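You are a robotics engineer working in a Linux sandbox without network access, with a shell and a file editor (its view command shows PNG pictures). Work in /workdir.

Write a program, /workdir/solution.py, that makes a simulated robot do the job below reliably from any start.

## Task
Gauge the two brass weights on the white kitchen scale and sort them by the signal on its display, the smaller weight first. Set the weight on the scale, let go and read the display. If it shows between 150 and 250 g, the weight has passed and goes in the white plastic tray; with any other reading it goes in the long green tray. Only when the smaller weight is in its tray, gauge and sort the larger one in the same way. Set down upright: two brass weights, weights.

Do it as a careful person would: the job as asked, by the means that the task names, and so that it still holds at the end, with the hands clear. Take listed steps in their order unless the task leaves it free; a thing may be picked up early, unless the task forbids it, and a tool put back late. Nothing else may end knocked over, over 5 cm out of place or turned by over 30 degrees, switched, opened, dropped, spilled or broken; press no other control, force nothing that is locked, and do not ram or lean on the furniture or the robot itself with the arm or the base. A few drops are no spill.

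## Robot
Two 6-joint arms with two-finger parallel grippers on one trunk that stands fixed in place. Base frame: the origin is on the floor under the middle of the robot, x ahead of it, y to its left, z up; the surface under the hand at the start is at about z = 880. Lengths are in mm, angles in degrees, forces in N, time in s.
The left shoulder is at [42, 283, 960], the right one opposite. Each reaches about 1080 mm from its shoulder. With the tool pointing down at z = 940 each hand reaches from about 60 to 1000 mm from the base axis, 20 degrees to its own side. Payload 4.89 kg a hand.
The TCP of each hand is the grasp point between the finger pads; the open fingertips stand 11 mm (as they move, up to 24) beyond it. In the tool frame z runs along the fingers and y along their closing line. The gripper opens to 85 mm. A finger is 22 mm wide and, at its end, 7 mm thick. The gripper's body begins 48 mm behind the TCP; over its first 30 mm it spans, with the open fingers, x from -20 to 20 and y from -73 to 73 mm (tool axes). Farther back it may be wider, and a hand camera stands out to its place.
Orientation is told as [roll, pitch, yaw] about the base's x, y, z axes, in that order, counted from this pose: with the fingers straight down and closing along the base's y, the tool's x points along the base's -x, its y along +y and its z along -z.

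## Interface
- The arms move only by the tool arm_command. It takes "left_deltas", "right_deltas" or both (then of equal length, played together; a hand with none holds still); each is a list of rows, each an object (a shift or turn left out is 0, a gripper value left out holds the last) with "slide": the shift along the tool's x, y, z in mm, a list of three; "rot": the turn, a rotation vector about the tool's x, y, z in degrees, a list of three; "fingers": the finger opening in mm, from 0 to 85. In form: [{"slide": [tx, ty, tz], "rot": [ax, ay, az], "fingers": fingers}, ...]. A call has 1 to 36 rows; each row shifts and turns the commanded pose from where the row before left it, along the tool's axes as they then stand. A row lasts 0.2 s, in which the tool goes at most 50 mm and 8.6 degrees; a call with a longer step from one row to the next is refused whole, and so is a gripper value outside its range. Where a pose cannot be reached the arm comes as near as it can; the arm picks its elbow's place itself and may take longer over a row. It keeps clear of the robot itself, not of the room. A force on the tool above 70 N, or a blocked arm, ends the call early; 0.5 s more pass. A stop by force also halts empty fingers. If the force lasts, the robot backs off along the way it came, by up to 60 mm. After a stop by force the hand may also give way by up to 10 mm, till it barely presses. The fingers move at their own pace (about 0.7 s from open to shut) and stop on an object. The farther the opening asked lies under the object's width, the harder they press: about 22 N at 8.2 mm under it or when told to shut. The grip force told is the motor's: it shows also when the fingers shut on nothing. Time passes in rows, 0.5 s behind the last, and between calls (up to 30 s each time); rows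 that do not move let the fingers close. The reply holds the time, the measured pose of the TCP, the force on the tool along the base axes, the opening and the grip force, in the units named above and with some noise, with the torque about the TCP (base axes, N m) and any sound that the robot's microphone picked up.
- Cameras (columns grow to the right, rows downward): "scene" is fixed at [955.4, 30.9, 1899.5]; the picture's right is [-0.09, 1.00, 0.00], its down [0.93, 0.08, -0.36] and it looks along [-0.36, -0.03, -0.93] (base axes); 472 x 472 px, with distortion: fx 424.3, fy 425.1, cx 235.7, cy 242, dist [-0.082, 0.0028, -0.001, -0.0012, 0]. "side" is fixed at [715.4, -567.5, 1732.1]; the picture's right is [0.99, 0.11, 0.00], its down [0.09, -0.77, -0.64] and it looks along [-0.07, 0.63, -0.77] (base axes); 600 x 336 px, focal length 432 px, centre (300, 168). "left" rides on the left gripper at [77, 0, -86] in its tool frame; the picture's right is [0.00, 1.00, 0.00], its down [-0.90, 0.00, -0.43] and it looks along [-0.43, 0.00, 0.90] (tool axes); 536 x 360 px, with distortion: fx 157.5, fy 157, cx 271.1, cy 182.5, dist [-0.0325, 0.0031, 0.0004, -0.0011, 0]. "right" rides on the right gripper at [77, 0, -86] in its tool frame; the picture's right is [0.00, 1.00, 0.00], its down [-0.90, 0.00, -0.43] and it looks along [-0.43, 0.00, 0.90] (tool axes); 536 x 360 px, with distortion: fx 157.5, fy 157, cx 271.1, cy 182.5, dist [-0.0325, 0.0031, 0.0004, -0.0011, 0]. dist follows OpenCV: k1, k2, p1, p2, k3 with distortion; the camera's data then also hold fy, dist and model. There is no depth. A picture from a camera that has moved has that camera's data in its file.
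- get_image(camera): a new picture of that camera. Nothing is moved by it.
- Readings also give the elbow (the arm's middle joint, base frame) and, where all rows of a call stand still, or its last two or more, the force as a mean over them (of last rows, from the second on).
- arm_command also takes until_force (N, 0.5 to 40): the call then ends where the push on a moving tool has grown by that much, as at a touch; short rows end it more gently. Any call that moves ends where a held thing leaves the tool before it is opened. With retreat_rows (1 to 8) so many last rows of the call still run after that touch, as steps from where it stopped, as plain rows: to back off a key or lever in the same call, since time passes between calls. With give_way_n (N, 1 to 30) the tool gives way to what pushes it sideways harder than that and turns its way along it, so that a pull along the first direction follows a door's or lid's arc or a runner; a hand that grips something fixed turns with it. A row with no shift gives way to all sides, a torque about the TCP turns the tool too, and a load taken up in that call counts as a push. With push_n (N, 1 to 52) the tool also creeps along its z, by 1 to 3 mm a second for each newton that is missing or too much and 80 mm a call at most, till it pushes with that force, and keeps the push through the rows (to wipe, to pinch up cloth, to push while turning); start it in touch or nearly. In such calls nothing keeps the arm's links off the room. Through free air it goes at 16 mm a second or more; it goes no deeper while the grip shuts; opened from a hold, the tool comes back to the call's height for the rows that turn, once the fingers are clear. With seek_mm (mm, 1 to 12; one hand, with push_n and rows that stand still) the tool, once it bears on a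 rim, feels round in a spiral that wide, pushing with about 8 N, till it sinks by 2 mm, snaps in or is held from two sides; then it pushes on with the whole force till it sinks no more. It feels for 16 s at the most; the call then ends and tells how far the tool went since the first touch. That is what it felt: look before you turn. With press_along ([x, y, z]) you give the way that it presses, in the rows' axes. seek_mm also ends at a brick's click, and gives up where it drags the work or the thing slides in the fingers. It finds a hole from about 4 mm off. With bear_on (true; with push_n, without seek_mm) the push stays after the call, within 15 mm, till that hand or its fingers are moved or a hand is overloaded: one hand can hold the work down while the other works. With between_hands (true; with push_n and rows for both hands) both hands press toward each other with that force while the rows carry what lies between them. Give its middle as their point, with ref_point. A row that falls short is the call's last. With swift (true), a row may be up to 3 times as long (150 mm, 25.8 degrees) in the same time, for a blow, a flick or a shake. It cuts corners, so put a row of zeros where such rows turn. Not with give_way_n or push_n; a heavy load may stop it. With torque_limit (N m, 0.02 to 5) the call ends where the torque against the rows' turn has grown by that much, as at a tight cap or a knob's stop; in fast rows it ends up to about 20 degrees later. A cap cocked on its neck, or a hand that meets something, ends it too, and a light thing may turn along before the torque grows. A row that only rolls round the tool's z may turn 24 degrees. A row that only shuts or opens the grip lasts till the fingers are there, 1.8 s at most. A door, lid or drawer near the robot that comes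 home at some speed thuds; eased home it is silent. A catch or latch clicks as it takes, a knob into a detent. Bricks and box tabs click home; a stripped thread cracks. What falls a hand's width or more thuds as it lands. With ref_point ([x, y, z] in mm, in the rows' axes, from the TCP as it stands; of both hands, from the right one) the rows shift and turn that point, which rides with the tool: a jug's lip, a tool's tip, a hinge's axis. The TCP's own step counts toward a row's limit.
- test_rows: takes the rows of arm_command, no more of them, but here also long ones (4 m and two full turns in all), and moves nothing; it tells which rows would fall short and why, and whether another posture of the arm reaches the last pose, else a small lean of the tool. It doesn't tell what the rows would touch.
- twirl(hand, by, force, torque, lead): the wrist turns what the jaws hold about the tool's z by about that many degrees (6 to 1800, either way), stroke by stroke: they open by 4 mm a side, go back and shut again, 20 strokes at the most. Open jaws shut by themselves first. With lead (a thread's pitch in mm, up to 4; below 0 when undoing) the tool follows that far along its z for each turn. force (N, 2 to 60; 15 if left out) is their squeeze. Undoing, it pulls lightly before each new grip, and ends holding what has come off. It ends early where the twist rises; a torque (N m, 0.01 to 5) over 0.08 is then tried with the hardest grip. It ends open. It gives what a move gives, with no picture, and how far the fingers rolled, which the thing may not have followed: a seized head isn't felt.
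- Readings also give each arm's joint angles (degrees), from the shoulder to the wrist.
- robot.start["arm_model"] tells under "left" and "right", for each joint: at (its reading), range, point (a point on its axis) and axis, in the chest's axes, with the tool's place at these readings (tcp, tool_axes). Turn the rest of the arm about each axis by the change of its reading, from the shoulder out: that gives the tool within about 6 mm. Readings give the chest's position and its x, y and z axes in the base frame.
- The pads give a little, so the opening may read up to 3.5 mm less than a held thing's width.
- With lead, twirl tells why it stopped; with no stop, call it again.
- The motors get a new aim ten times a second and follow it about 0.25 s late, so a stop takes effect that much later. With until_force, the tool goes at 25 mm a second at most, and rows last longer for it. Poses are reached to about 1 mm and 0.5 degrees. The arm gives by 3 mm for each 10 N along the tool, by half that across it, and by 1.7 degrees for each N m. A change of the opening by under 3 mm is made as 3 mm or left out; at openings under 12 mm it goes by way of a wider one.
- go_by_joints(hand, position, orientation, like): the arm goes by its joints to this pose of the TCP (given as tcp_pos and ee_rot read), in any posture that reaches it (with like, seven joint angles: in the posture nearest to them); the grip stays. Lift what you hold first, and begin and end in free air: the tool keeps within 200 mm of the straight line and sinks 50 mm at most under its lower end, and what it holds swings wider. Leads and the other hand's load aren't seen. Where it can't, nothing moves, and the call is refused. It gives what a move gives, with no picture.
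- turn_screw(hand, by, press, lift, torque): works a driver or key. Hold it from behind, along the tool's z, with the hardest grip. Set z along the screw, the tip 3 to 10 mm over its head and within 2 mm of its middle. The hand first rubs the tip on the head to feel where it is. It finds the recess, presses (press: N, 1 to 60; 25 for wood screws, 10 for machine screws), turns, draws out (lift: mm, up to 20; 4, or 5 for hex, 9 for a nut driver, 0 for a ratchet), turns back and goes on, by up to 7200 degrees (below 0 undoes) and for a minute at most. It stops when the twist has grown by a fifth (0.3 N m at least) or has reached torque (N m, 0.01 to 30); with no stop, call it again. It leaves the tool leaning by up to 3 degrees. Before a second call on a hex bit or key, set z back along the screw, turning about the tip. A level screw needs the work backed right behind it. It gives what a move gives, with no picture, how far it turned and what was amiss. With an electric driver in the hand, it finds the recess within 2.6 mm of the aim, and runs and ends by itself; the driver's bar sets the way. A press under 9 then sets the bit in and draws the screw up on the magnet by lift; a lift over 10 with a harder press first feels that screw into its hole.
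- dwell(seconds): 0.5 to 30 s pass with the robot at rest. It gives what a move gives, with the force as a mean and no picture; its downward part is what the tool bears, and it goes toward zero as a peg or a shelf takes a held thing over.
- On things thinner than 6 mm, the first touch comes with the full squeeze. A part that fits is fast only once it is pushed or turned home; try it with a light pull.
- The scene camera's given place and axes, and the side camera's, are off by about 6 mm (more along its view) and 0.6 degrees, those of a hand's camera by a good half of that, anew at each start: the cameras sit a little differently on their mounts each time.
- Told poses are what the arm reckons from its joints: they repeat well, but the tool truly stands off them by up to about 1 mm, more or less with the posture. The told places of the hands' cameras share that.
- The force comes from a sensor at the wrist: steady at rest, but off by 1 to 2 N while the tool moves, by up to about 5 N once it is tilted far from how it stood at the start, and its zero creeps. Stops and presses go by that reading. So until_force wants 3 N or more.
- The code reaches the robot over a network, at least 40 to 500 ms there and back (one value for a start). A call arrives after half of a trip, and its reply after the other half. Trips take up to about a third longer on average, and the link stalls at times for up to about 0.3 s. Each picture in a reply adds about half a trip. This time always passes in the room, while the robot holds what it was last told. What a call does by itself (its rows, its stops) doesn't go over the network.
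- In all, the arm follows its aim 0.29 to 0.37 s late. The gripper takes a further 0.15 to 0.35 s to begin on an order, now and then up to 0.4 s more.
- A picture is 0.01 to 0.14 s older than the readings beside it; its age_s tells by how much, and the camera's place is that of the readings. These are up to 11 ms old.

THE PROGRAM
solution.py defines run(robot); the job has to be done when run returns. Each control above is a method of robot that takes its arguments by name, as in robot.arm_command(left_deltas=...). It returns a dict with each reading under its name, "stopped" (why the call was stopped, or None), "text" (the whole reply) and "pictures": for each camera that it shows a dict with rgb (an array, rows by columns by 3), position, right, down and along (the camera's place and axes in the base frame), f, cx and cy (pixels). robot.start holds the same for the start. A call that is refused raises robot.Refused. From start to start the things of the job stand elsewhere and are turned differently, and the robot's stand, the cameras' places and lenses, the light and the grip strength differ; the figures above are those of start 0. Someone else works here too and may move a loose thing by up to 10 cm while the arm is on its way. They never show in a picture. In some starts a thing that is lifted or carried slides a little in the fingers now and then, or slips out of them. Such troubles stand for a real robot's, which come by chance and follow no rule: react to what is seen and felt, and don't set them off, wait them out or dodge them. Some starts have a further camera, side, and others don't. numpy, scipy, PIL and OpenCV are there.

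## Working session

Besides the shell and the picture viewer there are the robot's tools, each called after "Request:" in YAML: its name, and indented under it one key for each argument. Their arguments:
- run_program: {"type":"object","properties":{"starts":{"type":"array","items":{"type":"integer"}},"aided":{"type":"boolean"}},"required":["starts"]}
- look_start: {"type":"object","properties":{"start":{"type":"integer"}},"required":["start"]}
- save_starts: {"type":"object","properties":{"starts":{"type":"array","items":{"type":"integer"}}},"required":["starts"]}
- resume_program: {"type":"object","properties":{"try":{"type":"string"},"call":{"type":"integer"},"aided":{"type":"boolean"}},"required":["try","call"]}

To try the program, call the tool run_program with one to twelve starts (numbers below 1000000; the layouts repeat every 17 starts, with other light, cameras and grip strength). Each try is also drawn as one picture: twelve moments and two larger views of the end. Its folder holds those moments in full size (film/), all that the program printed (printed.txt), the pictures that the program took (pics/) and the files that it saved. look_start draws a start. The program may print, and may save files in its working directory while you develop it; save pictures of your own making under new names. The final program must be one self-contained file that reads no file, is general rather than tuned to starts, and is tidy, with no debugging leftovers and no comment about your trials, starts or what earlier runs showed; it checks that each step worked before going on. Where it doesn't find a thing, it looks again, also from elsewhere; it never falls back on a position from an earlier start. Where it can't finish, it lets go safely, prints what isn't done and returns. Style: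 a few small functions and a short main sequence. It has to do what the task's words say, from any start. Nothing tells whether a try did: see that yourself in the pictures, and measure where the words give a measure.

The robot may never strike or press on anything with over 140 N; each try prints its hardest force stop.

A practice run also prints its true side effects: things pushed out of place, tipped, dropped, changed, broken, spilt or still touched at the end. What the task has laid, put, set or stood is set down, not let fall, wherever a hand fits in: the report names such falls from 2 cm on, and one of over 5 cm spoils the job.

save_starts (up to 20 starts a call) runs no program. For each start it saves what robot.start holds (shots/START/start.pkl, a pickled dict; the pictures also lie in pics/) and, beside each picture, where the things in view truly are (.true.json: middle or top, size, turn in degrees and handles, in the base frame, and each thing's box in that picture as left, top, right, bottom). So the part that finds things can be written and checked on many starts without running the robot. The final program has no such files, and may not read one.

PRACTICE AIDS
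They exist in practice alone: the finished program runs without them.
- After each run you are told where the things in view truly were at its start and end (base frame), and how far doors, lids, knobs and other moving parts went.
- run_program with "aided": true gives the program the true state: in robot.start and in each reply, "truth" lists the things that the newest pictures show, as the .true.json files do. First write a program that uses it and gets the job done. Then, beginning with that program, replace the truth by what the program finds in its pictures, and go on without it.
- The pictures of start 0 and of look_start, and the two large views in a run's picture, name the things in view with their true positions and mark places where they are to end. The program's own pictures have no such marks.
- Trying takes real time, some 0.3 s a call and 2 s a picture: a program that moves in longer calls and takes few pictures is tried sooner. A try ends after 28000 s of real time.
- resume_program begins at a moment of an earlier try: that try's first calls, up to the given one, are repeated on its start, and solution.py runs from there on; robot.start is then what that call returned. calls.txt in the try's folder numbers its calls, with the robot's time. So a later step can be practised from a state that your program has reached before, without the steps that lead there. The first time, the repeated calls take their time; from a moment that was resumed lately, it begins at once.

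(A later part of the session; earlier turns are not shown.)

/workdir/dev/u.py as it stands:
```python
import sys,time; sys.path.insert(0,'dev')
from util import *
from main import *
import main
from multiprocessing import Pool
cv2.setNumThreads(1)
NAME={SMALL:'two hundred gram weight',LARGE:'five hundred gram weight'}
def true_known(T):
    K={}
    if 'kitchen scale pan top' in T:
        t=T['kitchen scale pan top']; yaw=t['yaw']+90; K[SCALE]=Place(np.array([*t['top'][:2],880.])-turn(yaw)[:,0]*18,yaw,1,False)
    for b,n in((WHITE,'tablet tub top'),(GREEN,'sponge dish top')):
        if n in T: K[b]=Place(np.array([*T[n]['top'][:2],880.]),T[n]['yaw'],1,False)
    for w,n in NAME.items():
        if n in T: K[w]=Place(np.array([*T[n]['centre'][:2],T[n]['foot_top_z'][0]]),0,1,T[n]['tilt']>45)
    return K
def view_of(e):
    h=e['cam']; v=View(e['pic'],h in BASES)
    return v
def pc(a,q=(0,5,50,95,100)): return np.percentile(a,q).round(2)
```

```bash
cd /workdir && time python3 dev/t_tub.py "[(i,o,.35,.025,3,2.5,.7) for i in (6,7.5,9,11) for o in (2,3.5,5)]+[(7.5,3.5,.5,.025,3,2.5,.7),(7.5,3.5,.2,.025,3,2.5,.7),(7.5,3.5,.35,.012,3,2.5,.7),(7.5,3.5,.35,.025,3,2.5,1.1)]"
```

```text
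105
(6, 2, 0.35, 0.025, 3, 2.5, 0.7) | scene T [0.44 0.75 0.88] F [0.53 0.61] | find T [0.4  0.64 0.78] F [0.46 0.64] | bring T [0.38 0.47 0.56] F [0.41 0.51]
(6, 3.5, 0.35, 0.025, 3, 2.5, 0.7) | scene T [0.45 0.75 0.9 ] F [0.54 0.65] | find T [0.37 0.62 0.79] F [0.47 0.66] | bring T [0.33 0.46 0.53] F [0.41 0.51]
(6, 5, 0.35, 0.025, 3, 2.5, 0.7) | scene T [0.44 0.73 0.87] F [0.54 0.66] | find T [0.35 0.56 0.76] F [0.46 0.67] | bring T [0.35 0.43 0.51] F [0.38 0.49]
(7.5, 2, 0.35, 0.025, 3, 2.5, 0.7) | scene T [0.41 0.75 0.87] F [0.54 0.65] | find T [0.6  0.72 0.85] F [0.48 0.69] | bring T [0.44 0.51 0.59] F [0.4  0.52]
(7.5, 3.5, 0.35, 0.025, 3, 2.5, 0.7) | scene T [0.42 0.76 0.86] F [0.55 0.68] | find T [0.53 0.67 0.81] F [0.48 0.71] | bring T [0.44 0.49 0.58] F [0.39 0.51]
(7.5, 5, 0.35, 0.025, 3, 2.5, 0.7) | scene T [0.41 0.73 0.85] F [0.55 0.69] | find T [0.46 0.65 0.77] F [0.47 0.71] | bring T [0.42 0.47 0.55] F [0.38 0.49]
(9, 2, 0.35, 0.025, 3, 2.5, 0.7) | scene T [0.37 0.67 0.79] F [0.53 0.67] | find T [0.61 0.7  0.86] F [0.48 0.7 ] | bring T [0.41 0.48 0.56] F [0.4 0.5]
(9, 3.5, 0.35, 0.025, 3, 2.5, 0.7) | scene T [0.38 0.66 0.79] F [0.53 0.66] | find T [0.61 0.67 0.82] F [0.48 0.72] | bring T [0.4  0.47 0.56] F [0.39 0.5 ]
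(9, 5, 0.35, 0.025, 3, 2.5, 0.7) | scene T [0.39 0.63 0.78] F [0.53 0.68] | find T [0.6  0.65 0.79] F [0.47 0.72] | bring T [0.39 0.44 0.54] F [0.39 0.5 ]
(11, 2, 0.35, 0.025, 3, 2.5, 0.7) | scene T [0.3  0.45 0.59] F [0.51 0.65] | find T [0.42 0.59 0.76] F [0.45 0.7 ] | bring T [0.37 0.42 0.52] F [0.4  0.52]
(11, 3.5, 0.35, 0.025, 3, 2.5, 0.7) | scene T [0.31 0.45 0.61] F [0.52 0.64] | find T [0.41 0.59 0.76] F [0.45 0.72] | bring T [0.37 0.42 0.49] F [0.4  0.54]
(11, 5, 0.35, 0.025, 3, 2.5, 0.7) | scene T [0.33 0.44 0.6 ] F [0.52 0.63] | find T [0.41 0.61 0.73] F [0.45 0.72] | bring T [0.37 0.42 0.49] F [0.39 0.54]
(7.5, 3.5, 0.5, 0.025, 3, 2.5, 0.7) | scene T [0.4  0.74 0.87] F [0.53 0.66] | find T [0.46 0.58 0.77] F [0.46 0.68] | bring T [0.35 0.43 0.51] F [0.36 0.46]
(7.5, 3.5, 0.2, 0.025, 3, 2.5, 0.7) | scene T [0.43 0.78 0.9 ] F [0.57 0.71] | find T [0.58 0.77 0.87] F [0.51 0.73] | bring T [0.47 0.55 0.64] F [0.44 0.58]
(7.5, 3.5, 0.35, 0.012, 3, 2.5, 0.7) | scene T [0.39 0.85 0.98] F [0.65 0.77] | find T [0.55 0.75 0.93] F [0.56 0.82] | bring T [0.47 0.53 0.62] F [0.44 0.61]
(7.5, 3.5, 0.35, 0.025, 3, 2.5, 1.1) | scene T [0.39 0.7  0.84] F [0.54 0.67] | find T [0.55 0.67 0.79] F [0.48 0.71] | bring T [0.44 0.46 0.56] F [0.39 0.49]
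real	0m50.987s
user	1m37.397s
sys	0m0.733s
```

```bash
cd /workdir && cat dev/main.py
```

```text
"""Gauges two brass weights on a kitchen scale and sorts each into a tray by its reading.

Lengths are in mm and angles in degrees, in the base frame unless said otherwise.
"""
import re
from collections import namedtuple
from itertools import product

import cv2
import numpy as np
from scipy.spatial.transform import Rotation

Thing = namedtuple("Thing", "name length width height floor corner least_score")
Place = namedtuple("Place", "at yaw score lying")  # at: under the thing's middle, on its support
Pose = namedtuple("Pose", "at yaw tilt")  # tilt: how far the fingers point ahead, away from the camera
# A hand takes a weight of this width at the pose grasp; it sets it down on foot, with this tilt and near this yaw.
Hold = namedtuple("Hold", "hand weight width grasp foot yaw tilt")

SCALE = Thing("kitchen scale", 220, 170, 18, 18, 16, 0.32)
WHITE = Thing("white tray", 200, 140, 40, 4, 16, 0.22)
GREEN = Thing("green tray", 300, 150, 14, 4, 16, 0.2)
SMALL = Thing("smaller weight", 31, 31, 45, None, 15.5, 0.65)
LARGE = Thing("larger weight", 42, 42, 61, None, 21, 0.65)
BOXES, WEIGHTS = (SCALE, WHITE, GREEN), (SMALL, LARGE)
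PASS_FROM, PASS_TO = 150, 250

# Parts of the scale, from its middle: x runs from the display to the pan.
PAN_X, PAN, PANEL_X, PANEL, BUTTON_Y = 18, (146, 140), -86, (24, 61), -55
# Outlines of a weight's body and knob, as (radius / width, level / height).
PROFILE = ((0.5, 0), (0.5, 0.64), (0.19, 0.71)), ((0.19, 0.79), (0.3, 0.885), (0.145, 1))
SIGNS = "0123456789g-"
FONT = """
...+###+.....+##+.....+####+....++###+.......+##...+######+....+###+...########...++###+....+###++......................
..######+...+###+....+######+..+######+.....+###...+#######...######+.+########+.+##+###+..+######+.....................
.###..###..#####+....###..###..##+..+##.....####...##+.......+##..+##.......+##..##+..+##..##+..###.....................
.##+..+##..+..##+....++...+##..++...+##....##+##...##+.......##+............##+..##+..+##.+##...+##...+###+##+..........
.##+...##.....##+.........###.......+##...+#+.##...##++#++...##..++........+##...###..+##.+##....##+.###++###+..........
.##....##+....##+........+##+.....+###....##..##+..#######+.+#######+.....+##.....######...##+..+##++##+..+##+..........
.##....##+....##+.......+##+.....+###+...+#+..##+..##+++###.+###++###.....##+.....######+..########++##....##+...+####+.
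.##....##.....##+......###+........+###.+##...##+........##++##+..+##+...+##+....##+..+##...+###+##++##....##+...+####+.
.##+..+##.....##+.....###+...........##+##########.......##+.##....##+...###....+##....##+.......##.+##....##+..........
.##+..+##.....##+....+##......+##....##++++++####+.##...+##+.##+..+##+...##+....+##....##+.++...+##.+##+...##+..........
.+##++##+...++###++.+###+++++..###++###.......##+..###++###..+##++###....##+.....##+..+##..###++##+..###++###+..........
..+####+...########++########+.+######+.......##+..+######....+#####+...+##+.....+######+...#####+....####+##+..........
....+++....++++++++..++++++++....++++.........++.....++++.......+++......++........++++......+++........+..##+..........
.....................................................................................................+++...##+..........
.....................................................................................................+##++###...........
......................................................................................................+####+............
"""

UP = np.array([0.0, 0.0, 1.0])
COUNTER = 880.0
WHOLE_COUNTER, NEARBY = (np.array([720, 0, COUNTER]), (310, 560)), (140, 140)
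TRAVEL_LEVEL, LOOK_LEVEL = COUNTER + 130, COUNTER + 170
BASES = {"left": np.array([60, 420, 0]), "right": np.array([60, -420, 0])}
RESTS = {"left": Pose(np.array([380, 400, 1150]), 0, 0), "right": Pose(np.array([380, -400, 1150]), 0, 0)}
LOOKOUTS = ("left", 360), ("left", 120), ("right", -120), ("right", -360)
OPEN, FINGER_PLAY, MOST_YAW = 85, 24, 135
EASY_REACH = 840  # from an arm's base, with the fingers straight down
KNOB_DROP = 45  # how much lower a weight hangs that has slid down to its knob
TRIES = 12


class Setback(Exception):
    """A step that did not work out."""


def first(pair):
    return pair[0]


# Geometry

def turn(yaw):
    return Rotation.from_euler("z", yaw, degrees=True).as_matrix()


def wrap(angle, period=360):
    return (angle + period / 2) % period - period / 2


def ramp(value, low, high):
    return np.clip((value - low) / (high - low), 0, 1)


def outside(x, y, length, width, corner=0):
    """Signed distance to the outline of a centred rectangle with round corners."""
    dx, dy = np.abs(x) - length / 2 + corner, np.abs(y) - width / 2 + corner
    return np.hypot(np.maximum(dx, 0), np.maximum(dy, 0)) + np.minimum(np.maximum(dx, dy), 0) - corner


def beside(thing, place, points):
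    """Signed level distance from points to a thing's outline."""
    local = (points - place.at) @ turn(place.yaw)
    return outside(local[..., 0], local[..., 1], thing.length, thing.width, thing.corner)


def grid(centre, half_x, half_y, step):
    x, y = (np.arange(-(half // step), half // step + 1) * step for half in (half_x, half_y))
    return np.stack(np.broadcast_arrays(x[:, None], y[None, :], 0.0), -1) + centre


def tool_axes(yaw, tilt, roll=0):
    return Rotation.from_euler("xyz", [roll, -tilt, yaw], degrees=True).as_matrix() * [-1, 1, -1]


def in_tool(pose, point):
    return (point - pose.at) @ tool_axes(pose.yaw, pose.tilt)


def raised(pose, level):
    return pose._replace(at=np.append(pose.at[:2], max(pose.at[2], level)))


# Seeing

class View:
    """A picture with its camera model and its white-balanced colour maps."""

    def __init__(self, picture, on_hand):
        self.eye = np.array(picture["position"], float)
        self.axes = np.array([picture[key] for key in ("right", "down", "along")], float)
        self.focal = np.array([picture["f"], picture.get("fy", picture["f"])])
        self.centre = np.array([picture["cx"], picture["cy"]])
        self.dist = np.array(picture.get("dist", np.zeros(5)), float)
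        self.grey = np.float32(picture["rgb"]).mean(2)
        log = np.log(cv2.GaussianBlur(np.float32(picture["rgb"]), (0, 0), 0.6) + 4)
        self.light = log.mean(2)
        bright = self.light >= np.percentile(self.light, 65)
        log -= np.median((log - self.light[..., None])[bright], 0)
        red, yellow = log[..., 0] - log[..., 1], log[..., 1] - log[..., 2]
        self.yellow = yellow - 1.5 * red
        self.green = ramp(self.yellow, 0.12, 0.28) * ramp(red, 0.12, 0.04)
        self.warmth = red + yellow
        self.golden = ramp(red, -0.01, 0.05) * ramp(np.exp(log[..., 0]) - np.exp(log[..., 2]), 4, 10)
        self.clear = np.ones_like(red)
        if on_hand:
            gripper = (self.light < np.median(self.light[bright]) - 1.5) | (self.warmth * self.golden > 0.9)
            gripper[:int(self.centre[1]) - 5] = False
            self.clear[cv2.dilate(np.uint8(gripper), np.ones((7, 7))) > 0] = 0

    def project(self, points):
        local = (points - self.eye) @ self.axes.T
        x, y = np.moveaxis(np.clip(local[..., :2] / np.maximum(local[..., 2:], 1), -2.5, 2.5), -1, 0)
        k1, k2, p1, p2, k3 = self.dist
        r = x * x + y * y
        gain = 1 + r * (k1 + r * (k2 + r * k3))
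        bent = [x * gain + 2 * p1 * x * y + p2 * (r + 2 * x * x), y * gain + 2 * p2 * x * y + p1 * (r + 2 * y * y)]
        return np.stack(bent, -1) * self.focal + self.centre

    def sample(self, layer, points):
        return cv2.remap(np.float32(layer), np.float32(self.project(points)), None, cv2.INTER_LINEAR)

    def brass(self, points, step):
        """How much each of a grid of points looks like brass: golden, and warmer than its surroundings."""
        warmth = self.sample(self.warmth, points)
        around = cv2.medianBlur(np.uint8(np.clip(warmth * 100 + 100, 0, 255)), 2 * round(60 / step) + 1) / 100 - 1
        brass = ramp(warmth - around, 0.12, 0.4) * self.sample(self.golden, points)
        return cv2.morphologyEx(brass, cv2.MORPH_CLOSE, np.ones((2 * round(3 / step) + 1,) * 2))


def correlate(layer, pattern):
    return cv2.matchTemplate(np.float32(layer), np.float32(pattern), cv2.TM_CCORR)


def peak(score):
    return np.array(np.unravel_index(score.argmax(), score.shape))


def edge_directions(light, step, faint):
    slope = np.array(np.gradient(cv2.GaussianBlur(light, (0, 0), 0.7), step))
    return slope / np.sqrt((slope ** 2).sum(0) + faint ** 2)


def shadow(eye, parts, middle, step):
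    """Convex parts as seen from eye, cast on the plane z = const through middle, on a grid of 121 by 121."""
    shape = np.zeros((121, 121), np.uint8)
    for corners in parts:
        rays = corners - eye
        cast = (eye - middle + rays * (middle[2] - eye[2]) / rays[:, 2:])[:, 1::-1] / step + 60
        cv2.fillConvexPoly(shape, cv2.convexHull(np.int32(cast * 16)), 1, shift=4)
    return shape


def mount_error(view, tcp, axes, opening):
    """How far a hand's camera sits from its told place (tool frame), by where it sees the open fingertips."""
    eye, seen = (view.eye - tcp) @ axes, []
    for side in (-1, 1):
        tip = np.array([0, side * opening / 2, 11])
        pad = tip + np.array([[x, side * y, z] for x in (-11, 11) for y in (0, 6) for z in (0, -25)])
        outline = -np.array(np.gradient(cv2.GaussianBlur(np.float32(shadow(eye, [pad], tip, 0.5)), (0, 0), 0.8)))
        outline *= (outline[1] * side < -0.02) | (outline[1] * side < 0.02) & (outline[0] > 0)
        points = grid(tip, 44, 44, 0.5)
        edges = edge_directions(view.sample(view.light, tcp + points @ axes.T), 0.5, 0.3)
        score = sum(map(correlate, edges, outline)) / np.hypot(*outline).sum()
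        if score.max() < 0.6:
            return None
        seen.append(points[tuple(peak(score) + 60)])
    return 11 * UP - eye - (np.mean(seen, 0) - eye) * opening / np.linalg.norm(seen[1] - seen[0])


def box_pattern(box, x, y, step):
    """How a box looks from above, as weights on the maps of edges, of green and of what is in sight."""
    def filled(distance):
        return ramp(distance, step / 2, -step / 2)

    def edge(distance):
        return filled(distance) / np.hypot(*np.gradient(filled(distance))).sum()

    def band(low, distance, high):
        strip = filled(distance - high) - filled(distance - low)
        return strip / strip.sum()

    rim = outside(x, y, box.length, box.width, box.corner)
    if box is WHITE:
        edges, green = edge(rim + 6) - 0.35 * edge(rim - 2), -0.5 * band(-99, rim, -14)
    elif box is GREEN:
        edges, green = 0.5 * edge(rim), 0.7 * (band(-20, rim, 0) - band(2, rim, 20))
    else:
        panel = outside(x - PANEL_X, y, *PANEL)
        button = np.hypot(x - PANEL_X, y - BUTTON_Y) - 9
        edges = 0.2 * edge(panel) + 0.25 * edge(button) - 0.35 * edge(rim + 1)
        green = 0.4 * (band(-99, panel, 0) - band(2, panel, 18) - band(-99, rim, -8))
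    return edges, green, -0.4 * band(-8, rim, 2)


def box_maps(view, box, points, step):
    seen = cv2.erode(view.sample(view.clear, points), np.ones((3, 3)))
    light = view.sample(view.light, points)
    if box is WHITE:
        light = cv2.morphologyEx(light, cv2.MORPH_CLOSE, np.ones((3, 3)))
    slope = edge_directions(light, step, 0.025) * seen
    return np.gradient(slope[0], axis=0) + np.gradient(slope[1], axis=1), view.sample(view.green, points) * seen, seen


def match_box(views, box, centre, reach, step=2.5):
    """The best place for a box within reach of centre."""
    size = np.hypot(box.length, box.width) / 2 + 20
    points = grid([*centre[:2], COUNTER + box.height], reach[0] + size, reach[1] + size, step)
    maps = np.mean([box_maps(view, box, points, step) for view in views], 0)
    patch, places = grid(np.zeros(3), size, size, step), []
    for yaw in np.arange(-180 if box is SCALE else 0, 180, 2.5):
        local = patch @ turn(yaw)
        score = sum(map(correlate, maps, box_pattern(box, local[..., 0], local[..., 1], step)))
        places.append(Place(points[tuple(peak(score) + len(patch) // 2)] - box.height * UP, yaw, score.max(), False))
    return max(places, key=lambda place: place.score)


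def weight_parts(weight, middle, axis):
    angles = np.linspace(0, 2 * np.pi, 24, endpoint=False)
    ring = np.column_stack([np.cos(angles), np.sin(angles)]) @ np.linalg.svd(axis[None])[2][1:]
    return [np.vstack([middle + axis * weight.height * (level - 0.5) + ring * (weight.width * radius - 1)
                       for radius, level in part]) for part in PROFILE]


def overlap(brass, shape):
    """For each shift of a shape, how well it covers a brass patch."""
    halo = cv2.dilate(shape, np.ones((21, 21))) - shape
    return correlate(brass, shape) / (shape.sum() + correlate(brass, halo))


def fit_weight(views, weight, spot, lying, yaws=range(-175, 180, 10)):
    """Slides a weight's silhouette over the brass around spot; a lying one has its knob toward one of yaws."""
    rise = UP * (weight.width if lying else weight.height) / 2
    for slack in (20, 4):
        points, places = grid(spot + rise, 60 + slack, 60 + slack, 1), []
        sights = [(view.eye, view.brass(points, 1)) for view in views]
        for yaw in yaws if lying else [0]:
            parts = weight_parts(weight, spot + rise, turn(yaw)[:, 0] if lying else UP)
            score = np.mean([overlap(brass, shadow(eye, parts, spot + rise, 1)) for eye, brass in sights], 0)
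            places.append(Place(points[tuple(peak(score) + 60)] - rise, yaw, score.max() - 0.05 * lying, lying))
        best = max(places, key=lambda place: place.score)
        spot = best.at
    return best


def match_weights(views, known, centre, reach):
    """The places of the weights within reach of centre: each brass patch is the weight that fits it best."""
    points = grid([*centre[:2], COUNTER + 30], *reach, 3)
    brass, yellow = views[0].brass(points, 3), views[0].sample(views[0].yellow, points)
    patches, yellow = (cv2.GaussianBlur(layer, (0, 0), 3.5) for layer in (brass, brass * yellow))
    middles = (patches > 0.35) & (patches == cv2.dilate(patches, np.ones((13, 13)))) & (yellow > -0.08)
    fits = []
    for spot, hue in zip(points[middles], yellow[middles]):
        floors = [box.floor for box in BOXES if box in known and beside(box, known[box], spot) < 8]
        spot[2] = COUNTER + max(floors, default=0)
        guesses = [(weight, fit_weight(views, weight, spot, lying)) for weight in WEIGHTS for lying in (False, True)]
        weight, place = max(guesses, key=lambda fit: fit[1].score)
        fits.append((weight, place._replace(score=place.score - 0.1 * ramp(hue, 0.2, 0))))
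    return dict(sorted(fits, key=lambda fit: fit[1].score))


def read_sign(view, scale, offset, pitch):
    """The score and the name of the sign that fits best at this offset from the middle of the display."""
    font = np.float32([["#+.".index(dot) for dot in row] for row in FONT.split()])
< truncated lines 297-417 >
...ight from a lying one."""
    distance, yaw, outward = min(span(hand, point), 920), bearing(hand, point), np.sign(BASES[hand][1])
    return [Pose(BASES[hand] + turn(yaw) @ [distance, outward * aside, LOOK_LEVEL], yaw, max(lean(distance + 30), 12))
            for aside in (-70, 30)]


def hand_outline(width):
    """Points on the fingers, shut and opened round a width, the gripper's body and the camera (tool frame)."""
    shut, wide = width / 2, (width + FINGER_PLAY) / 2
    corners = [(11, shut + 7, 23.5), (11, wide + 8, 19), (11, wide + 15, 0), (14, wide + 25, -25), (20, 73, -48)]
    fingers = [(sx * x, sy * y, z) for x, y, z in corners for sx in (-1, 1) for sy in (-1, 1)]
    return np.array(fingers + [(x, y, -76) for x in (55, 95) for y in (-22, 22)])


def merit(known, hold, pose, level):
    """How good a pose is for handling a weight at this level: clear of other things, and within reach."""
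    points, gap = pose.at + hand_outline(hold.width) @ tool_axes(pose.yaw, pose.tilt).T, 15
    for thing, place in known.items():
        top = place.at[2] + thing.height
        if thing is not hold.weight and top > level + 2:
            aside = beside(thing, place, points)
            aside = np.abs(aside + 4) - 4 if thing in (WHITE, GREEN) else aside
            gap = min(gap, np.maximum(aside, 3 * (points[:, 2] - top)).min())
    wrist = pose.at - 260 * tool_axes(pose.yaw, pose.tilt)[:, 2]
    return gap - 0.3 * max(span(hold.hand, wrist) - EASY_REACH, 0) - max(abs(pose.yaw) - MOST_YAW, 0)


def standing_holds(hand, weight, place, goal):
    """The ways to take a standing weight to a goal, with their costs. The fingertips stay clear of its support."""
    tilt = lean(span(hand, place.at, goal))
    sine, cosine = np.sin(np.radians(tilt)), np.cos(np.radians(tilt))
    for swing, lift in product(range(-80, 81, 10), (0, 7, 14)):
        yaw = bearing(hand, place.at) + swing
        grasp = Pose(place.at + turn(yaw) @ [-8 * sine, 0, 6 + 23.5 * cosine + 11 * sine + lift], yaw, tilt)
        hold = Hold(hand, weight, weight.width, grasp, in_tool(grasp, place.at), bearing(hand, goal), tilt)
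        yield hold, 0.03 * abs(swing) + 0.6 * lift


def lying_holds(hand, weight, place):
    """The ways to take a lying weight: from over its knob to tip it up, or else to turn its knob to the robot."""
    axis, radius = turn(place.yaw)[:, 0], weight.width / 2
    for swing in (0, 90, 180, 270):
        yaw, width = wrap(place.yaw + 180 + swing), weight.height if swing % 180 else weight.width
        body = place.at - axis * 0.08 * weight.height * (swing % 180 == 0)
        grasp = Pose(body + turn(yaw) @ [0.58 * (radius - 30), 0, 30], yaw, 30)
        if swing:
            yield Hold(hand, weight, width, grasp, in_tool(grasp, place.at), wrap(swing), 30), 7
        else:
            foot = in_tool(grasp, place.at + UP * radius - axis * weight.height / 2)
            yield Hold(hand, weight, width, grasp, foot, np.copysign(60, BASES[hand][1]), -55), 0


def plan_hold(known, hand, weight, box):
    place = known[weight]
    holds = lying_holds(hand, weight, place) if place.lying else standing_holds(hand, weight, place, known[box].at)
    return max(((merit(known, hold, hold.grasp, place.at[2]) - cost, hold) for hold, cost in holds), key=first)[1]


def plan_release(known, hold, box):
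    """The pose that sets a held weight on the scale's pan, or as near a tray's middle as there is room."""
    place, options = known[box], []
    offsets = [[PAN_X, 0, box.floor]] if box is SCALE else grid(UP * box.floor, box.length / 2 - 40, 20, 20)
    for offset, yaw in product(np.reshape(offsets, (-1, 3)), range(-MOST_YAW, MOST_YAW + 1, 15)):
        spot = place.at + turn(place.yaw) @ offset
        pose = Pose(spot - tool_axes(yaw, hold.tilt) @ hold.foot, yaw, hold.tilt)
        crowding = sum(max(hold.weight.width / 2 + 10 - beside(other, known[other], spot), 0)
                       for other in WEIGHTS if other is not hold.weight)
        cost = crowding + 0.03 * abs(wrap(yaw - hold.yaw)) + 0.05 * np.linalg.norm(offset[:2])
        options.append((merit(known, hold, pose, spot[2]) - cost, pose))
    return max(options, key=first)[1]


def stands_in(known, weight, box):
    x, y, _ = (known[weight].at - known[box].at) @ turn(known[box].yaw)
    inside = -outside(x - PAN_X, y, *PAN) if box is SCALE else -beside(box, known[box], known[weight].at)
    return inside > weight.width / 2 + 5 and not known[weight].lying


# Finding

def agree(place, other, slack):
    return np.linalg.norm(place.at - other.at) < slack and abs(wrap(place.yaw - other.yaw, 180)) < 8


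def notice(cell, views, thing, centre, reach=NEARBY):
    """Looks for a thing in views and notes its place. A faint box counts if it is where it was seen before."""
    if thing in WEIGHTS:
        places = match_weights(views, cell.known, centre, reach)
        seen = {weight: place for weight, place in places.items()
                if place.score >= weight.least_score + (0 if weight is thing else 0.15)}
    else:
        place = match_box(views, thing, centre, reach)
        again = thing in cell.known and agree(place, cell.known[thing], 45)
        seen = {thing: place} if place.score >= thing.least_score / (2 if again else 1) else {}
    cell.known.update(seen)
    return thing in seen


def look(cell, hand, pose):
    travel(cell, hand, pose)
    return cell.view(hand)


def overview(cell):
    """Draws both arms back and notes what the scene camera shows; returns the things it saw."""
    withdraw(cell)
    view = cell.view("scene")
    return [thing for thing in BOXES + WEIGHTS if notice(cell, [view], thing, *WHOLE_COUNTER)]


def clues(cell, thing):
    """Where a thing may be: at its last place, or where the scene camera or a hand along the counter sees it."""
    if thing in cell.known:
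        yield cell.known[thing].at
    if thing in overview(cell):
        yield cell.known[thing].at
    for tilt, (hand, y) in product((15, 40), LOOKOUTS):
        view = look(cell, hand, Pose(np.array([560 + 2 * tilt, y, LOOK_LEVEL + 60]), 0, tilt))
        if notice(cell, [view], thing, *WHOLE_COUNTER):
            yield cell.known[thing].at


def find(cell, thing, *also_reach):
    """Sees a thing from near with the hand that best reaches it and these points; returns that hand."""
    for clue in clues(cell, thing):
        hand = nearest_hand(clue, *also_reach)
        views = [look(cell, hand, pose) for pose in vantages(hand, clue)]
        for box in BOXES:
            if thing in WEIGHTS and beside(box, cell.known[box], clue) < 100:
                notice(cell, views, box, cell.known[box].at)
        if notice(cell, views, thing, clue):
            return hand
    raise Setback(f"the {thing.name} was not found")


def survey(cell):
    seen = overview(cell)
    for thing in BOXES + WEIGHTS:
        if thing in BOXES or thing not in seen:
            find(cell, thing)


# Handling

def drift(cell, hand, weight, limit):
    """Looks at a weight again, and tells how far it is from where it was last seen."""
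    before = cell.known[weight]
    now = fit_weight([cell.view(hand)], weight, before.at, before.lying, [before.yaw])
    if now.score < 0.55 or np.linalg.norm(now.at - before.at) > limit:
        raise Setback(f"the {weight.name} is no longer where it was")
    cell.known[weight] = before._replace(at=now.at)
    return now.at - before.at


def pick(cell, hold):
    """Shuts a hand on a weight, after a look from just above it and one from beside it; returns the hand's pose."""
    hand, weight = hold.hand, hold.weight
    above = cell.known[weight].at[2] + weight.height + 35
    travel(cell, hand, raised(hold.grasp, above), hold.width + FINGER_PLAY)
    grasp = hold.grasp._replace(at=hold.grasp.at + drift(cell, hand, weight, 15))
    if not (cell.move(hand, raised(grasp, above)) and cell.move(hand, grasp, step=5, until_force=6)):
        raise Setback(f"the fingers did not get round the {weight.name}")
    drift(cell, hand, weight, 7)
    cell.grip(hand, 0)
    if not cell.holds(hand) or abs(cell.opening(hand) - hold.width) > 4:
        cell.grip(hand, hold.width + FINGER_PLAY)
        raise Setback(f"the fingers did not shut on the {weight.name}")
    return grasp


def check_hold(cell, hold):
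    """Rests for a moment to feel that the weight is still in the hand; tells the load on the hand."""
    load = cell.load(hold.hand)
    if not cell.holds(hold.hand):
        cell.known[hold.weight] = Place(np.append(cell.pose(hold.hand).at[:2], COUNTER), 0, 0, False)
        raise Setback(f"the {hold.weight.name} slipped out of the fingers")
    return load


def sag(cell, hold):
    """How much lower a weight may hang because the fingers now hold it by its knob."""
    return KNOB_DROP * (cell.opening(hold.hand) < hold.width - 5)


def carry(cell, hold, goal, extra=0):
    """Takes a held weight to above a pose, so high that it would clear everything even if it slid to its knob."""
    hand, path = hold.hand, np.linspace(cell.pose(hold.hand).at, goal.at, 30)
    tops = [place.at[2] + thing.height for thing, place in cell.known.items()
            if thing is not hold.weight and beside(thing, place, path).min() < 50]
    level = max(tops + [COUNTER + SCALE.height]) + KNOB_DROP + extra - (tool_axes(0, hold.tilt) @ hold.foot)[2]
    for _ in range(4):
        up, across = (raised(pose, level + sag(cell, hold)) for pose in (cell.pose(hand), goal))
        if all(cell.move(hand, pose, step) and cell.holds(hand) for pose, step in ((up, 15), (across, 25))):
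            return
        check_hold(cell, hold)
    raise Setback(f"the {hold.weight.name} could not be carried on")


def bring(cell, hold, box):
    """Carries a weight over a box, following it if it was moved; returns the pose for letting go."""
    for extra in (0, 30, 70, 70):
        before, release = cell.known[box], plan_release(cell.known, hold, box)
        carry(cell, hold, Pose(release.at, bearing(hold.hand, release.at), hold.grasp.tilt), extra)
        if notice(cell, [cell.view(hold.hand)], box, before.at) and agree(cell.known[box], before, 15):
            break
    carry(cell, hold, release)
    return release


def lower(cell, hand, goal):
    """Lowers a hand until it touches, a little past this pose at the most, and presses lightly."""
    cell.move(hand, goal._replace(at=goal.at - 8 * UP), step=2.5, until_force=4)
    cell.command(hand, [{"slide": (-1.5 * UP @ cell.axes(hand)).tolist()}])


def set_down(cell, hold, release):
    """Lets go of a weight once it is borne from below."""
    hanging = check_hold(cell, hold)
    for _ in range(4):
        lower(cell, hold.hand, release)
        if check_hold(cell, hold) < hanging - 1.2:
            if cell.pose(hold.hand).at[2] > release.at[2] + 0.6 * hold.weight.height + sag(cell, hold):
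                raise Setback(f"the {hold.weight.name} met something on its way down")
            cell.grip(hold.hand, hold.width + FINGER_PLAY)
            cell.known[hold.weight] = Place(release.at + tool_axes(release.yaw, release.tilt) @ hold.foot, 0, 0, False)
            return
    raise Setback(f"the {hold.weight.name} met no support")


def transfer(cell, weight, box):
    """Moves a weight to a box. If it cannot be set down there, it is put back and the box is looked for."""
    hold = plan_hold(cell.known, nearest_hand(cell.known[weight].at, cell.known[box].at), weight, box)
    origin = pick(cell, hold)
    try:
        set_down(cell, hold, bring(cell, hold, box))
    except Setback:
        if cell.holds(hold.hand):
            carry(cell, hold, origin)
            set_down(cell, hold, origin)
            find(cell, box)
        raise
    return hold.hand


def deliver(cell, weight, box):
    """Sets a weight down in a box and sees that it stands there. One that lies is first stood up on the scale."""
    for _ in range(TRIES):
        try:
            find(cell, weight, cell.known[box].at)
            hand = transfer(cell, weight, SCALE if cell.known[weight].lying else box)
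            hand = find(cell, weight, cell.pose(hand).at)
            if stands_in(cell.known, weight, box):
                return hand
        except Setback as setback:
            print(f"Setback: {setback}.")
            if any(map(cell.holds, BASES)):
                raise
    raise Setback(f"the {weight.name} could not be stood in place on the {box.name}")


def gauge(cell, weight):
    """Sets a weight on the scale and returns the grams that two looks at the display agree on."""
    for _ in range(3):
        hand, readings = deliver(cell, weight, SCALE), []
        for offset in ((0, 0, 108), (-15, 0, 108), (-15, 35, 108), (-15, -35, 108), (-45, 0, 108), (15, 0, 130)):
            scale = cell.known[SCALE]
            at = scale.at + turn(scale.yaw) @ offset
            view = look(cell, hand, Pose(at, np.clip(scale.yaw, -MOST_YAW, MOST_YAW), lean(span(hand, at))))
            if notice(cell, [view], SCALE, scale.at) and notice(cell, [view], weight, at):
                if [other for other in WEIGHTS if stands_in(cell.known, other, SCALE)] != [weight]:
                    break
                grams = read_display(view, cell.known[SCALE])
                if grams is not None and grams in readings:
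                    return grams
                readings.append(grams)
    raise Setback(f"the display could not be read with the {weight.name} alone on the scale")


def check(cell, trays):
    """Takes a last look with the hands clear, and puts back a weight that has left its tray."""
    seen = overview(cell)
    for weight, tray in trays.items():
        if not (weight in seen and tray in seen and stands_in(cell.known, weight, tray)):
            find(cell, tray)
            find(cell, weight)
            if not stands_in(cell.known, weight, tray):
                deliver(cell, weight, tray)
    withdraw(cell)


def give_up(cell):
    """Sets down what a hand still holds and draws the arms back."""
    try:
        for hand in filter(cell.holds, BASES):
            here = cell.pose(hand)
            lower(cell, hand, here._replace(at=np.append(here.at[:2], COUNTER + 30)))
            cell.grip(hand, LARGE.width + FINGER_PLAY)
        withdraw(cell)
    except (Setback, cell.robot.Refused) as trouble:
        print(f"The hands are not clear: {trouble}.")


def run(robot):
    cell, trays = Cell(robot), {}
    try:
        survey(cell)
        for weight in WEIGHTS:
            grams = gauge(cell, weight)
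            tray = WHITE if PASS_FROM <= grams <= PASS_TO else GREEN
            deliver(cell, weight, tray)
            trays[weight] = tray
            print(f"The {weight.name} read {grams} g and stands in the {tray.name}.")
        check(cell, trays)
    except (Setback, robot.Refused) as trouble:
        undone = [f"sorting the {weight.name}" for weight in WEIGHTS if weight not in trays] or ["the last check"]
        print(f"Not done: {' and '.join(undone)}; {trouble}.")
        give_up(cell)
```

```bash
cd /workdir && cat dev/ed.py dev/top.py dev/wrap.py dev/t_tub.py dev/t_false.py dev/util.py; ls runs | tail -30
```

```text
s=open('dev/main.py').read()
def rep(a,b):
    global s
    assert s.count(a)==1,(s.count(a),a); s=s.replace(a,b)
def span(a,b,new):
    global s
    i=s.index(a); j=s.index(b,i); s=s[:i]+new+s[j:]
def save(): open('dev/main.py','w').write(s)

# ---- test: lay a weight down somewhere first ----
def _lay(robot, weight, box, offset, knob):
    cell = Cell(robot); withdraw(cell); robot.get_image(camera='scene'); K = _true(robot.T); cell.known = K
    spot = K[box].at + turn(K[box].yaw if box is SCALE else wrap(K[box].yaw, 180)) @ np.array(offset, float)
    pan = K[SCALE].at + turn(K[SCALE].yaw) @ [18, 0, 18]
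    h = nearest_hand(K[weight].at, pan); h2 = nearest_hand(pan, spot)
    swing = min((0, 90, 180, 270), key=lambda s: abs(wrap(knob + 180 + s - bearing(h2, spot))))
    y0 = -wrap(swing) / 2 if swing != 180 else (90 if h == 'left' else -90)
    lay = [hd for hd, c in lying_holds(h, weight, Place(pan, y0 + 180, 1, True))][0]
    g = Pose(K[weight].at - tool_axes(lay.yaw, -55) @ lay.foot + 2 * UP, lay.yaw, -55)
    travel(cell, h, g, weight.width + 30); cell.grip(h, 0); cell.move(h, raised(g, 1010), 15); cell.move(h, raised(lay.grasp, 1010), 25)
    cell.move(h, raised(lay.grasp, lay.grasp.at[2] + 15), 15); lower(cell, h, lay.grasp); cell.grip(h, weight.width + 24)
    hd = list(lying_holds(h2, weight, Place(pan, y0 + 180, 1, True)))[swing // 90][0]
    travel(cell, h2, hd.grasp, hd.width + 24); cell.grip(h2, 0); cell.move(h2, raised(hd.grasp, 1010), 15)
    yaw = wrap(knob + 180 + swing); rel = Pose(spot - tool_axes(yaw, 30) @ hd.foot, yaw, 30)
    cell.move(h2, raised(rel, 1010), 25); cell.move(h2, raised(rel, rel.at[2] + 15), 15); lower(cell, h2, rel); cell.grip(h2, hd.width + 10)
    withdraw(cell); robot.say('LAID', weight.name, spot.round().tolist(), knob, 'swing', swing)
_LAY = {3: (SMALL, WHITE, (0, 40, 4), 95), 5: (SMALL, WHITE, (55, -25, 4), 45), 0: (LARGE, GREEN, (-60, 35, 4), 85), 9: (LARGE, SCALE, (-20, -125, 0), 10)}
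_READ = {1: {200: 120, 500: 250}, 6: {200: 251, 500: 500}, 7: {200: 150, 500: 200}}
_SHIFT = {12: {WHITE: (60, -60, 0), SCALE: (0, 0, 0)}, 15: {GREEN: (-50, 70, 0), WHITE: (0, 75, 0)}}
_run0, _rd0, _pick0 = _run, read_display, pick
def _run(robot):
    global read_display, pick
    key = np.array(robot.start['left_tcp_pos']); k = min(_KEYS, key=lambda k: np.linalg.norm(key - _KEYS[k]))
    if k in _LAY and robot.start['time_s'] < 1: _lay(robot, *_LAY[k])
    if k in _READ: read_display = lambda *a: _READ[k].get(_rd0(*a))
    if k in _SHIFT:
        def pick(cell, hold):
            r = _pick0(cell, hold)
            if cell.known[hold.weight].at[2] > 890:
                b = WHITE if hold.weight is SMALL else GREEN
                if b in _SHIFT[k]: cell.known[b] = cell.known[b]._replace(at=cell.known[b].at + _SHIFT[k].pop(b)); robot.say('SHIFTED', b.name)
            return r
    robot.start = robot.now; _run0(robot)
_KEYS = {0: [514.4, 223.2, 1197.0], 1: [520.5, 207.6, 1118.5], 2: [533.1, 358.4, 1171.8], 3: [485.4, 280.3, 1162.2], 4: [385.5, 41.3, 1224.4], 5: [516.6, 217.6, 1140.4], 6: [449.1, 152.9, 1221.6], 7: [460.8, 114.1, 1210.0], 8: [578.4, 166.9, 1143.2], 9: [533.3, 171.7, 1158.0], 10: [468.8, 72.4, 1125.7], 11: [513.8, 225.0, 1220.1], 12: [550.6, 101.9, 1119.9], 13: [493.0, 266.9, 1167.9], 14: [456.7, 128.0, 1209.2], 15: [550.6, 105.0, 1135.2], 16: [539.3, 152.0, 1149.4]}


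# ---- development wrapper ----
import pickle, time
_NAME = {SMALL: 'two hundred gram weight', LARGE: 'five hundred gram weight'}
def _true(T):
    K = {}
    if 'kitchen scale pan top' in T:
        t = T['kitchen scale pan top']; yaw = t['yaw'] + 90; K[SCALE] = Place(np.array([*t['top'][:2], 880.]) - turn(yaw)[:, 0] * 18, yaw, 1, False)
    for b, n in ((WHITE, 'tablet tub top'), (GREEN, 'sponge dish top')):
        if n in T: K[b] = Place(np.array([*T[n]['top'][:2], 880.]), T[n]['yaw'], 1, False)
    for w, n in _NAME.items():
        if n in T: K[w] = Place(np.array([*T[n]['centre'][:2], T[n]['foot_top_z'][0]]), 0, 1, T[n]['tilt'] > 45)
    return K
class _Spy:
    def __init__(s, robot):
        s.r = robot; s.Refused = robot.Refused; s.start = robot.start; s.T = {}; s.log = []; s.now = robot.start; s.lines = []; s.note(robot.start)
    def note(s, rep):
        for t in rep.get('truth') or []: s.T[t['name'] + ('' if 'centre' in t else ' top')] = t
        if 'left_tcp_pos' in rep: s.now = rep
        return rep
    def say(s, *a): s.lines.append(f"{s.now['time_s']:.0f} " + ' '.join(map(str, a)))
    def arm_command(s, **k):
        rep = s.note(s.r.arm_command(**k)); h = 'left' if 'left_deltas' in k else 'right'
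        s.say('arm', h, len(k[h + '_deltas']), rep[h + '_tcp_pos'], rep[h + '_ee_rot'], 'F', rep[h + '_wrist_force'], 'w', rep[h + '_grip_width'], rep[h + '_finger_force'], rep['stopped'] or '')
        return rep
    def dwell(s, **k):
        rep = s.note(s.r.dwell(**k)); s.say('dwell', [(rep[h + '_wrist_force'][2], rep[h + '_grip_width']) for h in BASES]); return rep
    def get_image(s, camera):
        import sys
        rep = s.note(s.r.get_image(camera=camera)); f = sys._getframe(2)
        while f.f_code.co_name in ('look', '<listcomp>'): f = f.f_back
        tag = f.f_code.co_name
        s.log.append(dict(tag=tag, cam=camera, pic=rep['pictures'][camera], truth=pickle.loads(pickle.dumps(s.T)), now={k: v for k, v in s.now.items() if k not in ('pictures', 'truth', 'text')}))
        s.say('pic', len(s.log) - 1, camera, tag); return rep
_spy = None
def _tell(kind, thing, p):
    K = _true(_spy.T); e = ''
    if thing in K: e = f"err {(p.at - K[thing].at).round().tolist()} {wrap(p.yaw - K[thing].yaw, 360 if thing is SCALE else 180) if thing in BOXES else K[thing].lying}"
    _spy.say('  see', kind, thing.name, p.at.round().tolist(), p.yaw, f"{p.score:.2f}", 'LYING' if p.lying else '', e)
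_mb, _mw, _fw, _rd, _run = match_box, match_weights, fit_weight, read_display, run
def match_box(view, box, *a):
    p = _mb(view, box, *a); _tell('box', box, p); return p
def match_weights(*a):
    r = _mw(*a)
    for w, p in r.items(): _tell('weight', w, p)
    return r
def fit_weight(view, w, *a):
    import sys
    p = _fw(view, w, *a)
    if sys._getframe(1).f_code.co_name == 'drift': _tell('drift', w, p)
    return p
def read_display(*a):
    r = _rd(*a); _spy.say('  read', r); return r
def run(robot):
    global _spy
    _spy = _Spy(robot)
    try: _run(_spy)
    finally:
        pickle.dump(_spy.log, open('log.pkl', 'wb')); open('trace.txt', 'w').write('\n'.join(_spy.lines) + '\n')
import sys; sys.path.insert(0,'dev')
from u import *
import glob,itertools
D=[]
for d in sorted(glob.glob('runs/01[2389]_*')):
    L=pickle.load(open(d+'/log.pkl','rb')); n=0
    for i,e in enumerate(L):
        K=true_known(e['truth'])
        if WHITE not in K: continue
        if e['cam']=='scene':
            if i==0: D.append(('scene',d[5:],i,e,K[WHITE]))
        elif e['tag'] in('find','bring') and np.linalg.norm((np.array(e['now'][e['cam']+'_tcp_pos'])-K[WHITE].at)[:2])<90 and (e['tag']=='bring' or n<2):
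            n+=e['tag']=='find'; D.append((e['tag'],d[5:],i,e,K[WHITE]))
V=[view_of(r[3]) for r in D]
def ev(par):
    inner,outer,wo,faint,close,step,blur=par; box=WHITE; out=[]
    size=np.hypot(200,140)/2+20; patch=grid(np.zeros(3),size,size,step); pats={}
    for yaw in np.arange(0,180,5.):
        loc=patch@turn(yaw); rim=outside(loc[...,0],loc[...,1],200,140,16)
        f=lambda d: ramp(d,step/2,-step/2); ed=lambda d: f(d)/np.hypot(*np.gradient(f(d))).sum()
        pats[yaw]=np.float32(((1.35-wo)*ed(rim+inner)-wo*ed(rim-outer)))
    for r,v in zip(D,V):
        t=r[4]; pts=grid([*t.at[:2],920],110+size,110+size,step)
        seen=cv2.erode(v.sample(v.clear,pts),np.ones((3,3))); light=v.sample(v.light,pts)
        if close: light=cv2.morphologyEx(light,cv2.MORPH_CLOSE,np.ones((close,close)))
        sl=np.array(np.gradient(cv2.GaussianBlur(light,(0,0),blur),step)); sl=sl/np.sqrt((sl**2).sum(0)+faint**2)*seen
        m=np.gradient(sl[0],axis=0)+np.gradient(sl[1],axis=1); h=len(patch)//2; dist=np.linalg.norm((pts[h:-h,h:-h]-t.at)[...,:2],axis=-1)
        loc=patch@turn(t.yaw); rim=outside(loc[...,0],loc[...,1],200,140,16); f=lambda d: ramp(d,step/2,-step/2); ed=lambda d: f(d)/np.hypot(*np.gradient(f(d))).sum()
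        near=dist<(30 if r[0]=='scene' else 15)
        tr=max(correlate(m,pats[y])[near].max() for y in pats if abs(wrap(y-t.yaw,180))<6)
        fa=max(np.where((dist<35)&(abs(wrap(y-t.yaw,180))<12),-1,correlate(m,pats[y])).max() for y in pats)
        out.append((r[0],tr,fa))
    s=''
    for k in('scene','find','bring'):
        a=np.array([o[1:] for o in out if o[0]==k]); s+=f" | {k} T {pc(a[:,0],(0,10,50))} F {pc(a[:,1],(50,100))}"
    return f'{par}{s}'
print(len(D))
P0=[(6,2,.35,.025,3,2.5,.7),(5,1,.35,.025,3,2.5,.7),(4,0,.35,.025,3,2.5,.7),(5,1,.55,.025,3,2.5,.7),(5,1,.35,.012,3,2.5,.7),(6,2,.35,.012,3,2.5,.7),(5,1,.35,.025,0,2.5,.7),(5,1,.35,.012,3,2.5,1.0)]
with Pool() as P:
    for l in P.imap(ev,eval(sys.argv[1]) if len(sys.argv)>1 else P0): print(l)
import sys; sys.path.insert(0,'dev')
from u import *
import glob,collections
def both(views, box, centre, reach, true, step=2.5):
    size = np.hypot(box.length, box.width) / 2 + 20
    points = grid([*centre[:2], COUNTER + box.height], reach[0] + size, reach[1] + size, step)
    maps = np.mean([box_maps(view, box, points, step) for view in views], 0)
    patch = grid(np.zeros(3), size, size, step); h=len(patch)//2; P=points[h:-h,h:-h]; d=np.linalg.norm((P-true.at)[...,:2],axis=-1)
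    t,f=0,(0,)
    for yaw in np.arange(-180 if box is SCALE else 0, 180, 5):
        local = patch @ turn(yaw)
        score = sum(map(correlate, maps, box_pattern(box, local[..., 0], local[..., 1], step)))
        near=(d<25)&(abs(wrap(yaw-true.yaw,360 if box is SCALE else 180))<8)
        if near.any(): t=max(t,score[near].max())
        sc=np.where(near,-1,score); k=tuple(peak(sc)); f=max(f,(sc.max(),round(d[k]),yaw))
    return t,f
def job(d):
    L=pickle.load(open(d+'/log.pkl','rb')); out=[]; i=0
    while i<len(L):
        e=L[i]; K=true_known(e['truth'])
        if False:
            vs=[view_of(e),view_of(L[i+1])]; i+=1; c=np.array(e['now'][e['cam']+'_tcp_pos'])
            for b in BOXES:
                if b in K: out.append(('pair',b.name,d[5:],i,*both(vs,b,c,NEARBY,K[b])))
        elif e['tag']=='clues':
            for b in BOXES:
                if b in K: out.append(('clue',b.name,d[5:],i,*both([view_of(e)],b,*WHOLE_COUNTER,K[b])))
        i+=1
    return out
with Pool() as P: R=sum(P.map(job,sorted(glob.glob('runs/01[5-8]_*'))),[])
G=collections.defaultdict(list)
for r in R: G[r[:2]].append(r)
for k,v in G.items():
    t=[r[4] for r in v if r[4]>0] or [0]; print(k,len(v),'true',pc(t),'false',pc([r[5][0] for r in v]))
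    for r in sorted(v,key=lambda r:-r[5][0])[:3]: print('    ',r[2:4],round(float(r[4]),2),np.round(r[5],2))
import json,cv2,numpy as np,pickle
def load(stem):
    p=json.load(open(stem+'.json'))
    for k in('position','right','down','along','dist'):
        if k in p: p[k]=np.array(p[k],float)
    p['rgb']=cv2.imread(stem+'.png')[:,:,::-1].copy(); return p
def project(p,X):
    d=np.asarray(X,float)-p['position']; z=np.maximum(d@p['along'],1e-3); x=d@p['right']/z; y=d@p['down']/z
    k1,k2,p1,p2,k3=p.get('dist',np.zeros(5)); r=x*x+y*y; g=1+r*(k1+r*(k2+r*k3))
    return np.stack([p['cx']+p['f']*(x*g+2*p1*x*y+p2*(r+2*x*x)),p['cy']+p.get('fy',p['f'])*(y*g+p1*(r+2*y*y)+2*p2*x*y)],-1)
def rect(p,o,u,v,w,h,res):
    a=(np.arange(int(w/res))+.5)*res-w/2; b=(np.arange(int(h/res))+.5)*res-h/2
    X=np.array(o,float)+a[None,:,None]*np.array(u,float)+b[:,None,None]*np.array(v,float)
    m=project(p,X).astype(np.float32); return cv2.remap(p['rgb'],m[...,0],m[...,1],cv2.INTER_CUBIC)
def truth(i):
    T={}
    for c in('scene','left','right','side'):
        try: t=json.load(open(f'shots/{i}/pics/000_{c}.true.json'))['things']
        except FileNotFoundError: continue
        for a in t: T[a['name']+('' if 'centre' in a else ' top')]=a
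    return T
def start(i): return pickle.load(open(f'shots/{i}/start.pkl','rb'))
import glob
def logs(pattern='runs/006_start*'):
    for d in sorted(glob.glob(pattern)):
        try: L=pickle.load(open(d+'/log.pkl','rb'))
        except FileNotFoundError: continue
        for k,e in enumerate(L): e['id']=f"{d.split('/')[-1]}:{k}"; yield e
def shots(cams=('scene',),ids=None):
    for i in ids or sorted(int(p.split('/')[1]) for p in glob.glob('shots/*')):
        s=start(i);T=truth(i)
        for c in cams:
            if c in s['pictures']: yield dict(id=f'{i}:{c}',cam=c,pic=s['pictures'][c],truth=T,tag='start',now=s)
def sheet(ims,cols,path):
    H=max(i.shape[0] for i in ims);W=max(i.shape[1] for i in ims)
    o=np.zeros(((len(ims)+cols-1)//cols*H,cols*W,3),np.uint8)
    for k,im in enumerate(ims):
        r,c=divmod(k,cols);o[r*H:r*H+im.shape[0],c*W:c*W+im.shape[1]]=im if im.ndim==3 else im[...,None]
    cv2.imwrite(path,o[:,:,::-1])
def label(im,t):
    im=np.ascontiguousarray(im).copy(); cv2.putText(im,str(t),(3,12),0,0.4,(255,255,0),1); return im
013_start14
013_start15
013_start16
014_start16
015_start0
015_start1
015_start2
015_start3
016_start0
016_start11
016_start4
016_start5
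016_start6
016_start7
017_start10
017_start11
017_start13
017_start14
017_start4
018_start27
018_start33
018_start39
018_start4
018_start72
018_start74
019_start1
019_start12
019_start15
019_start6
019_start7
```

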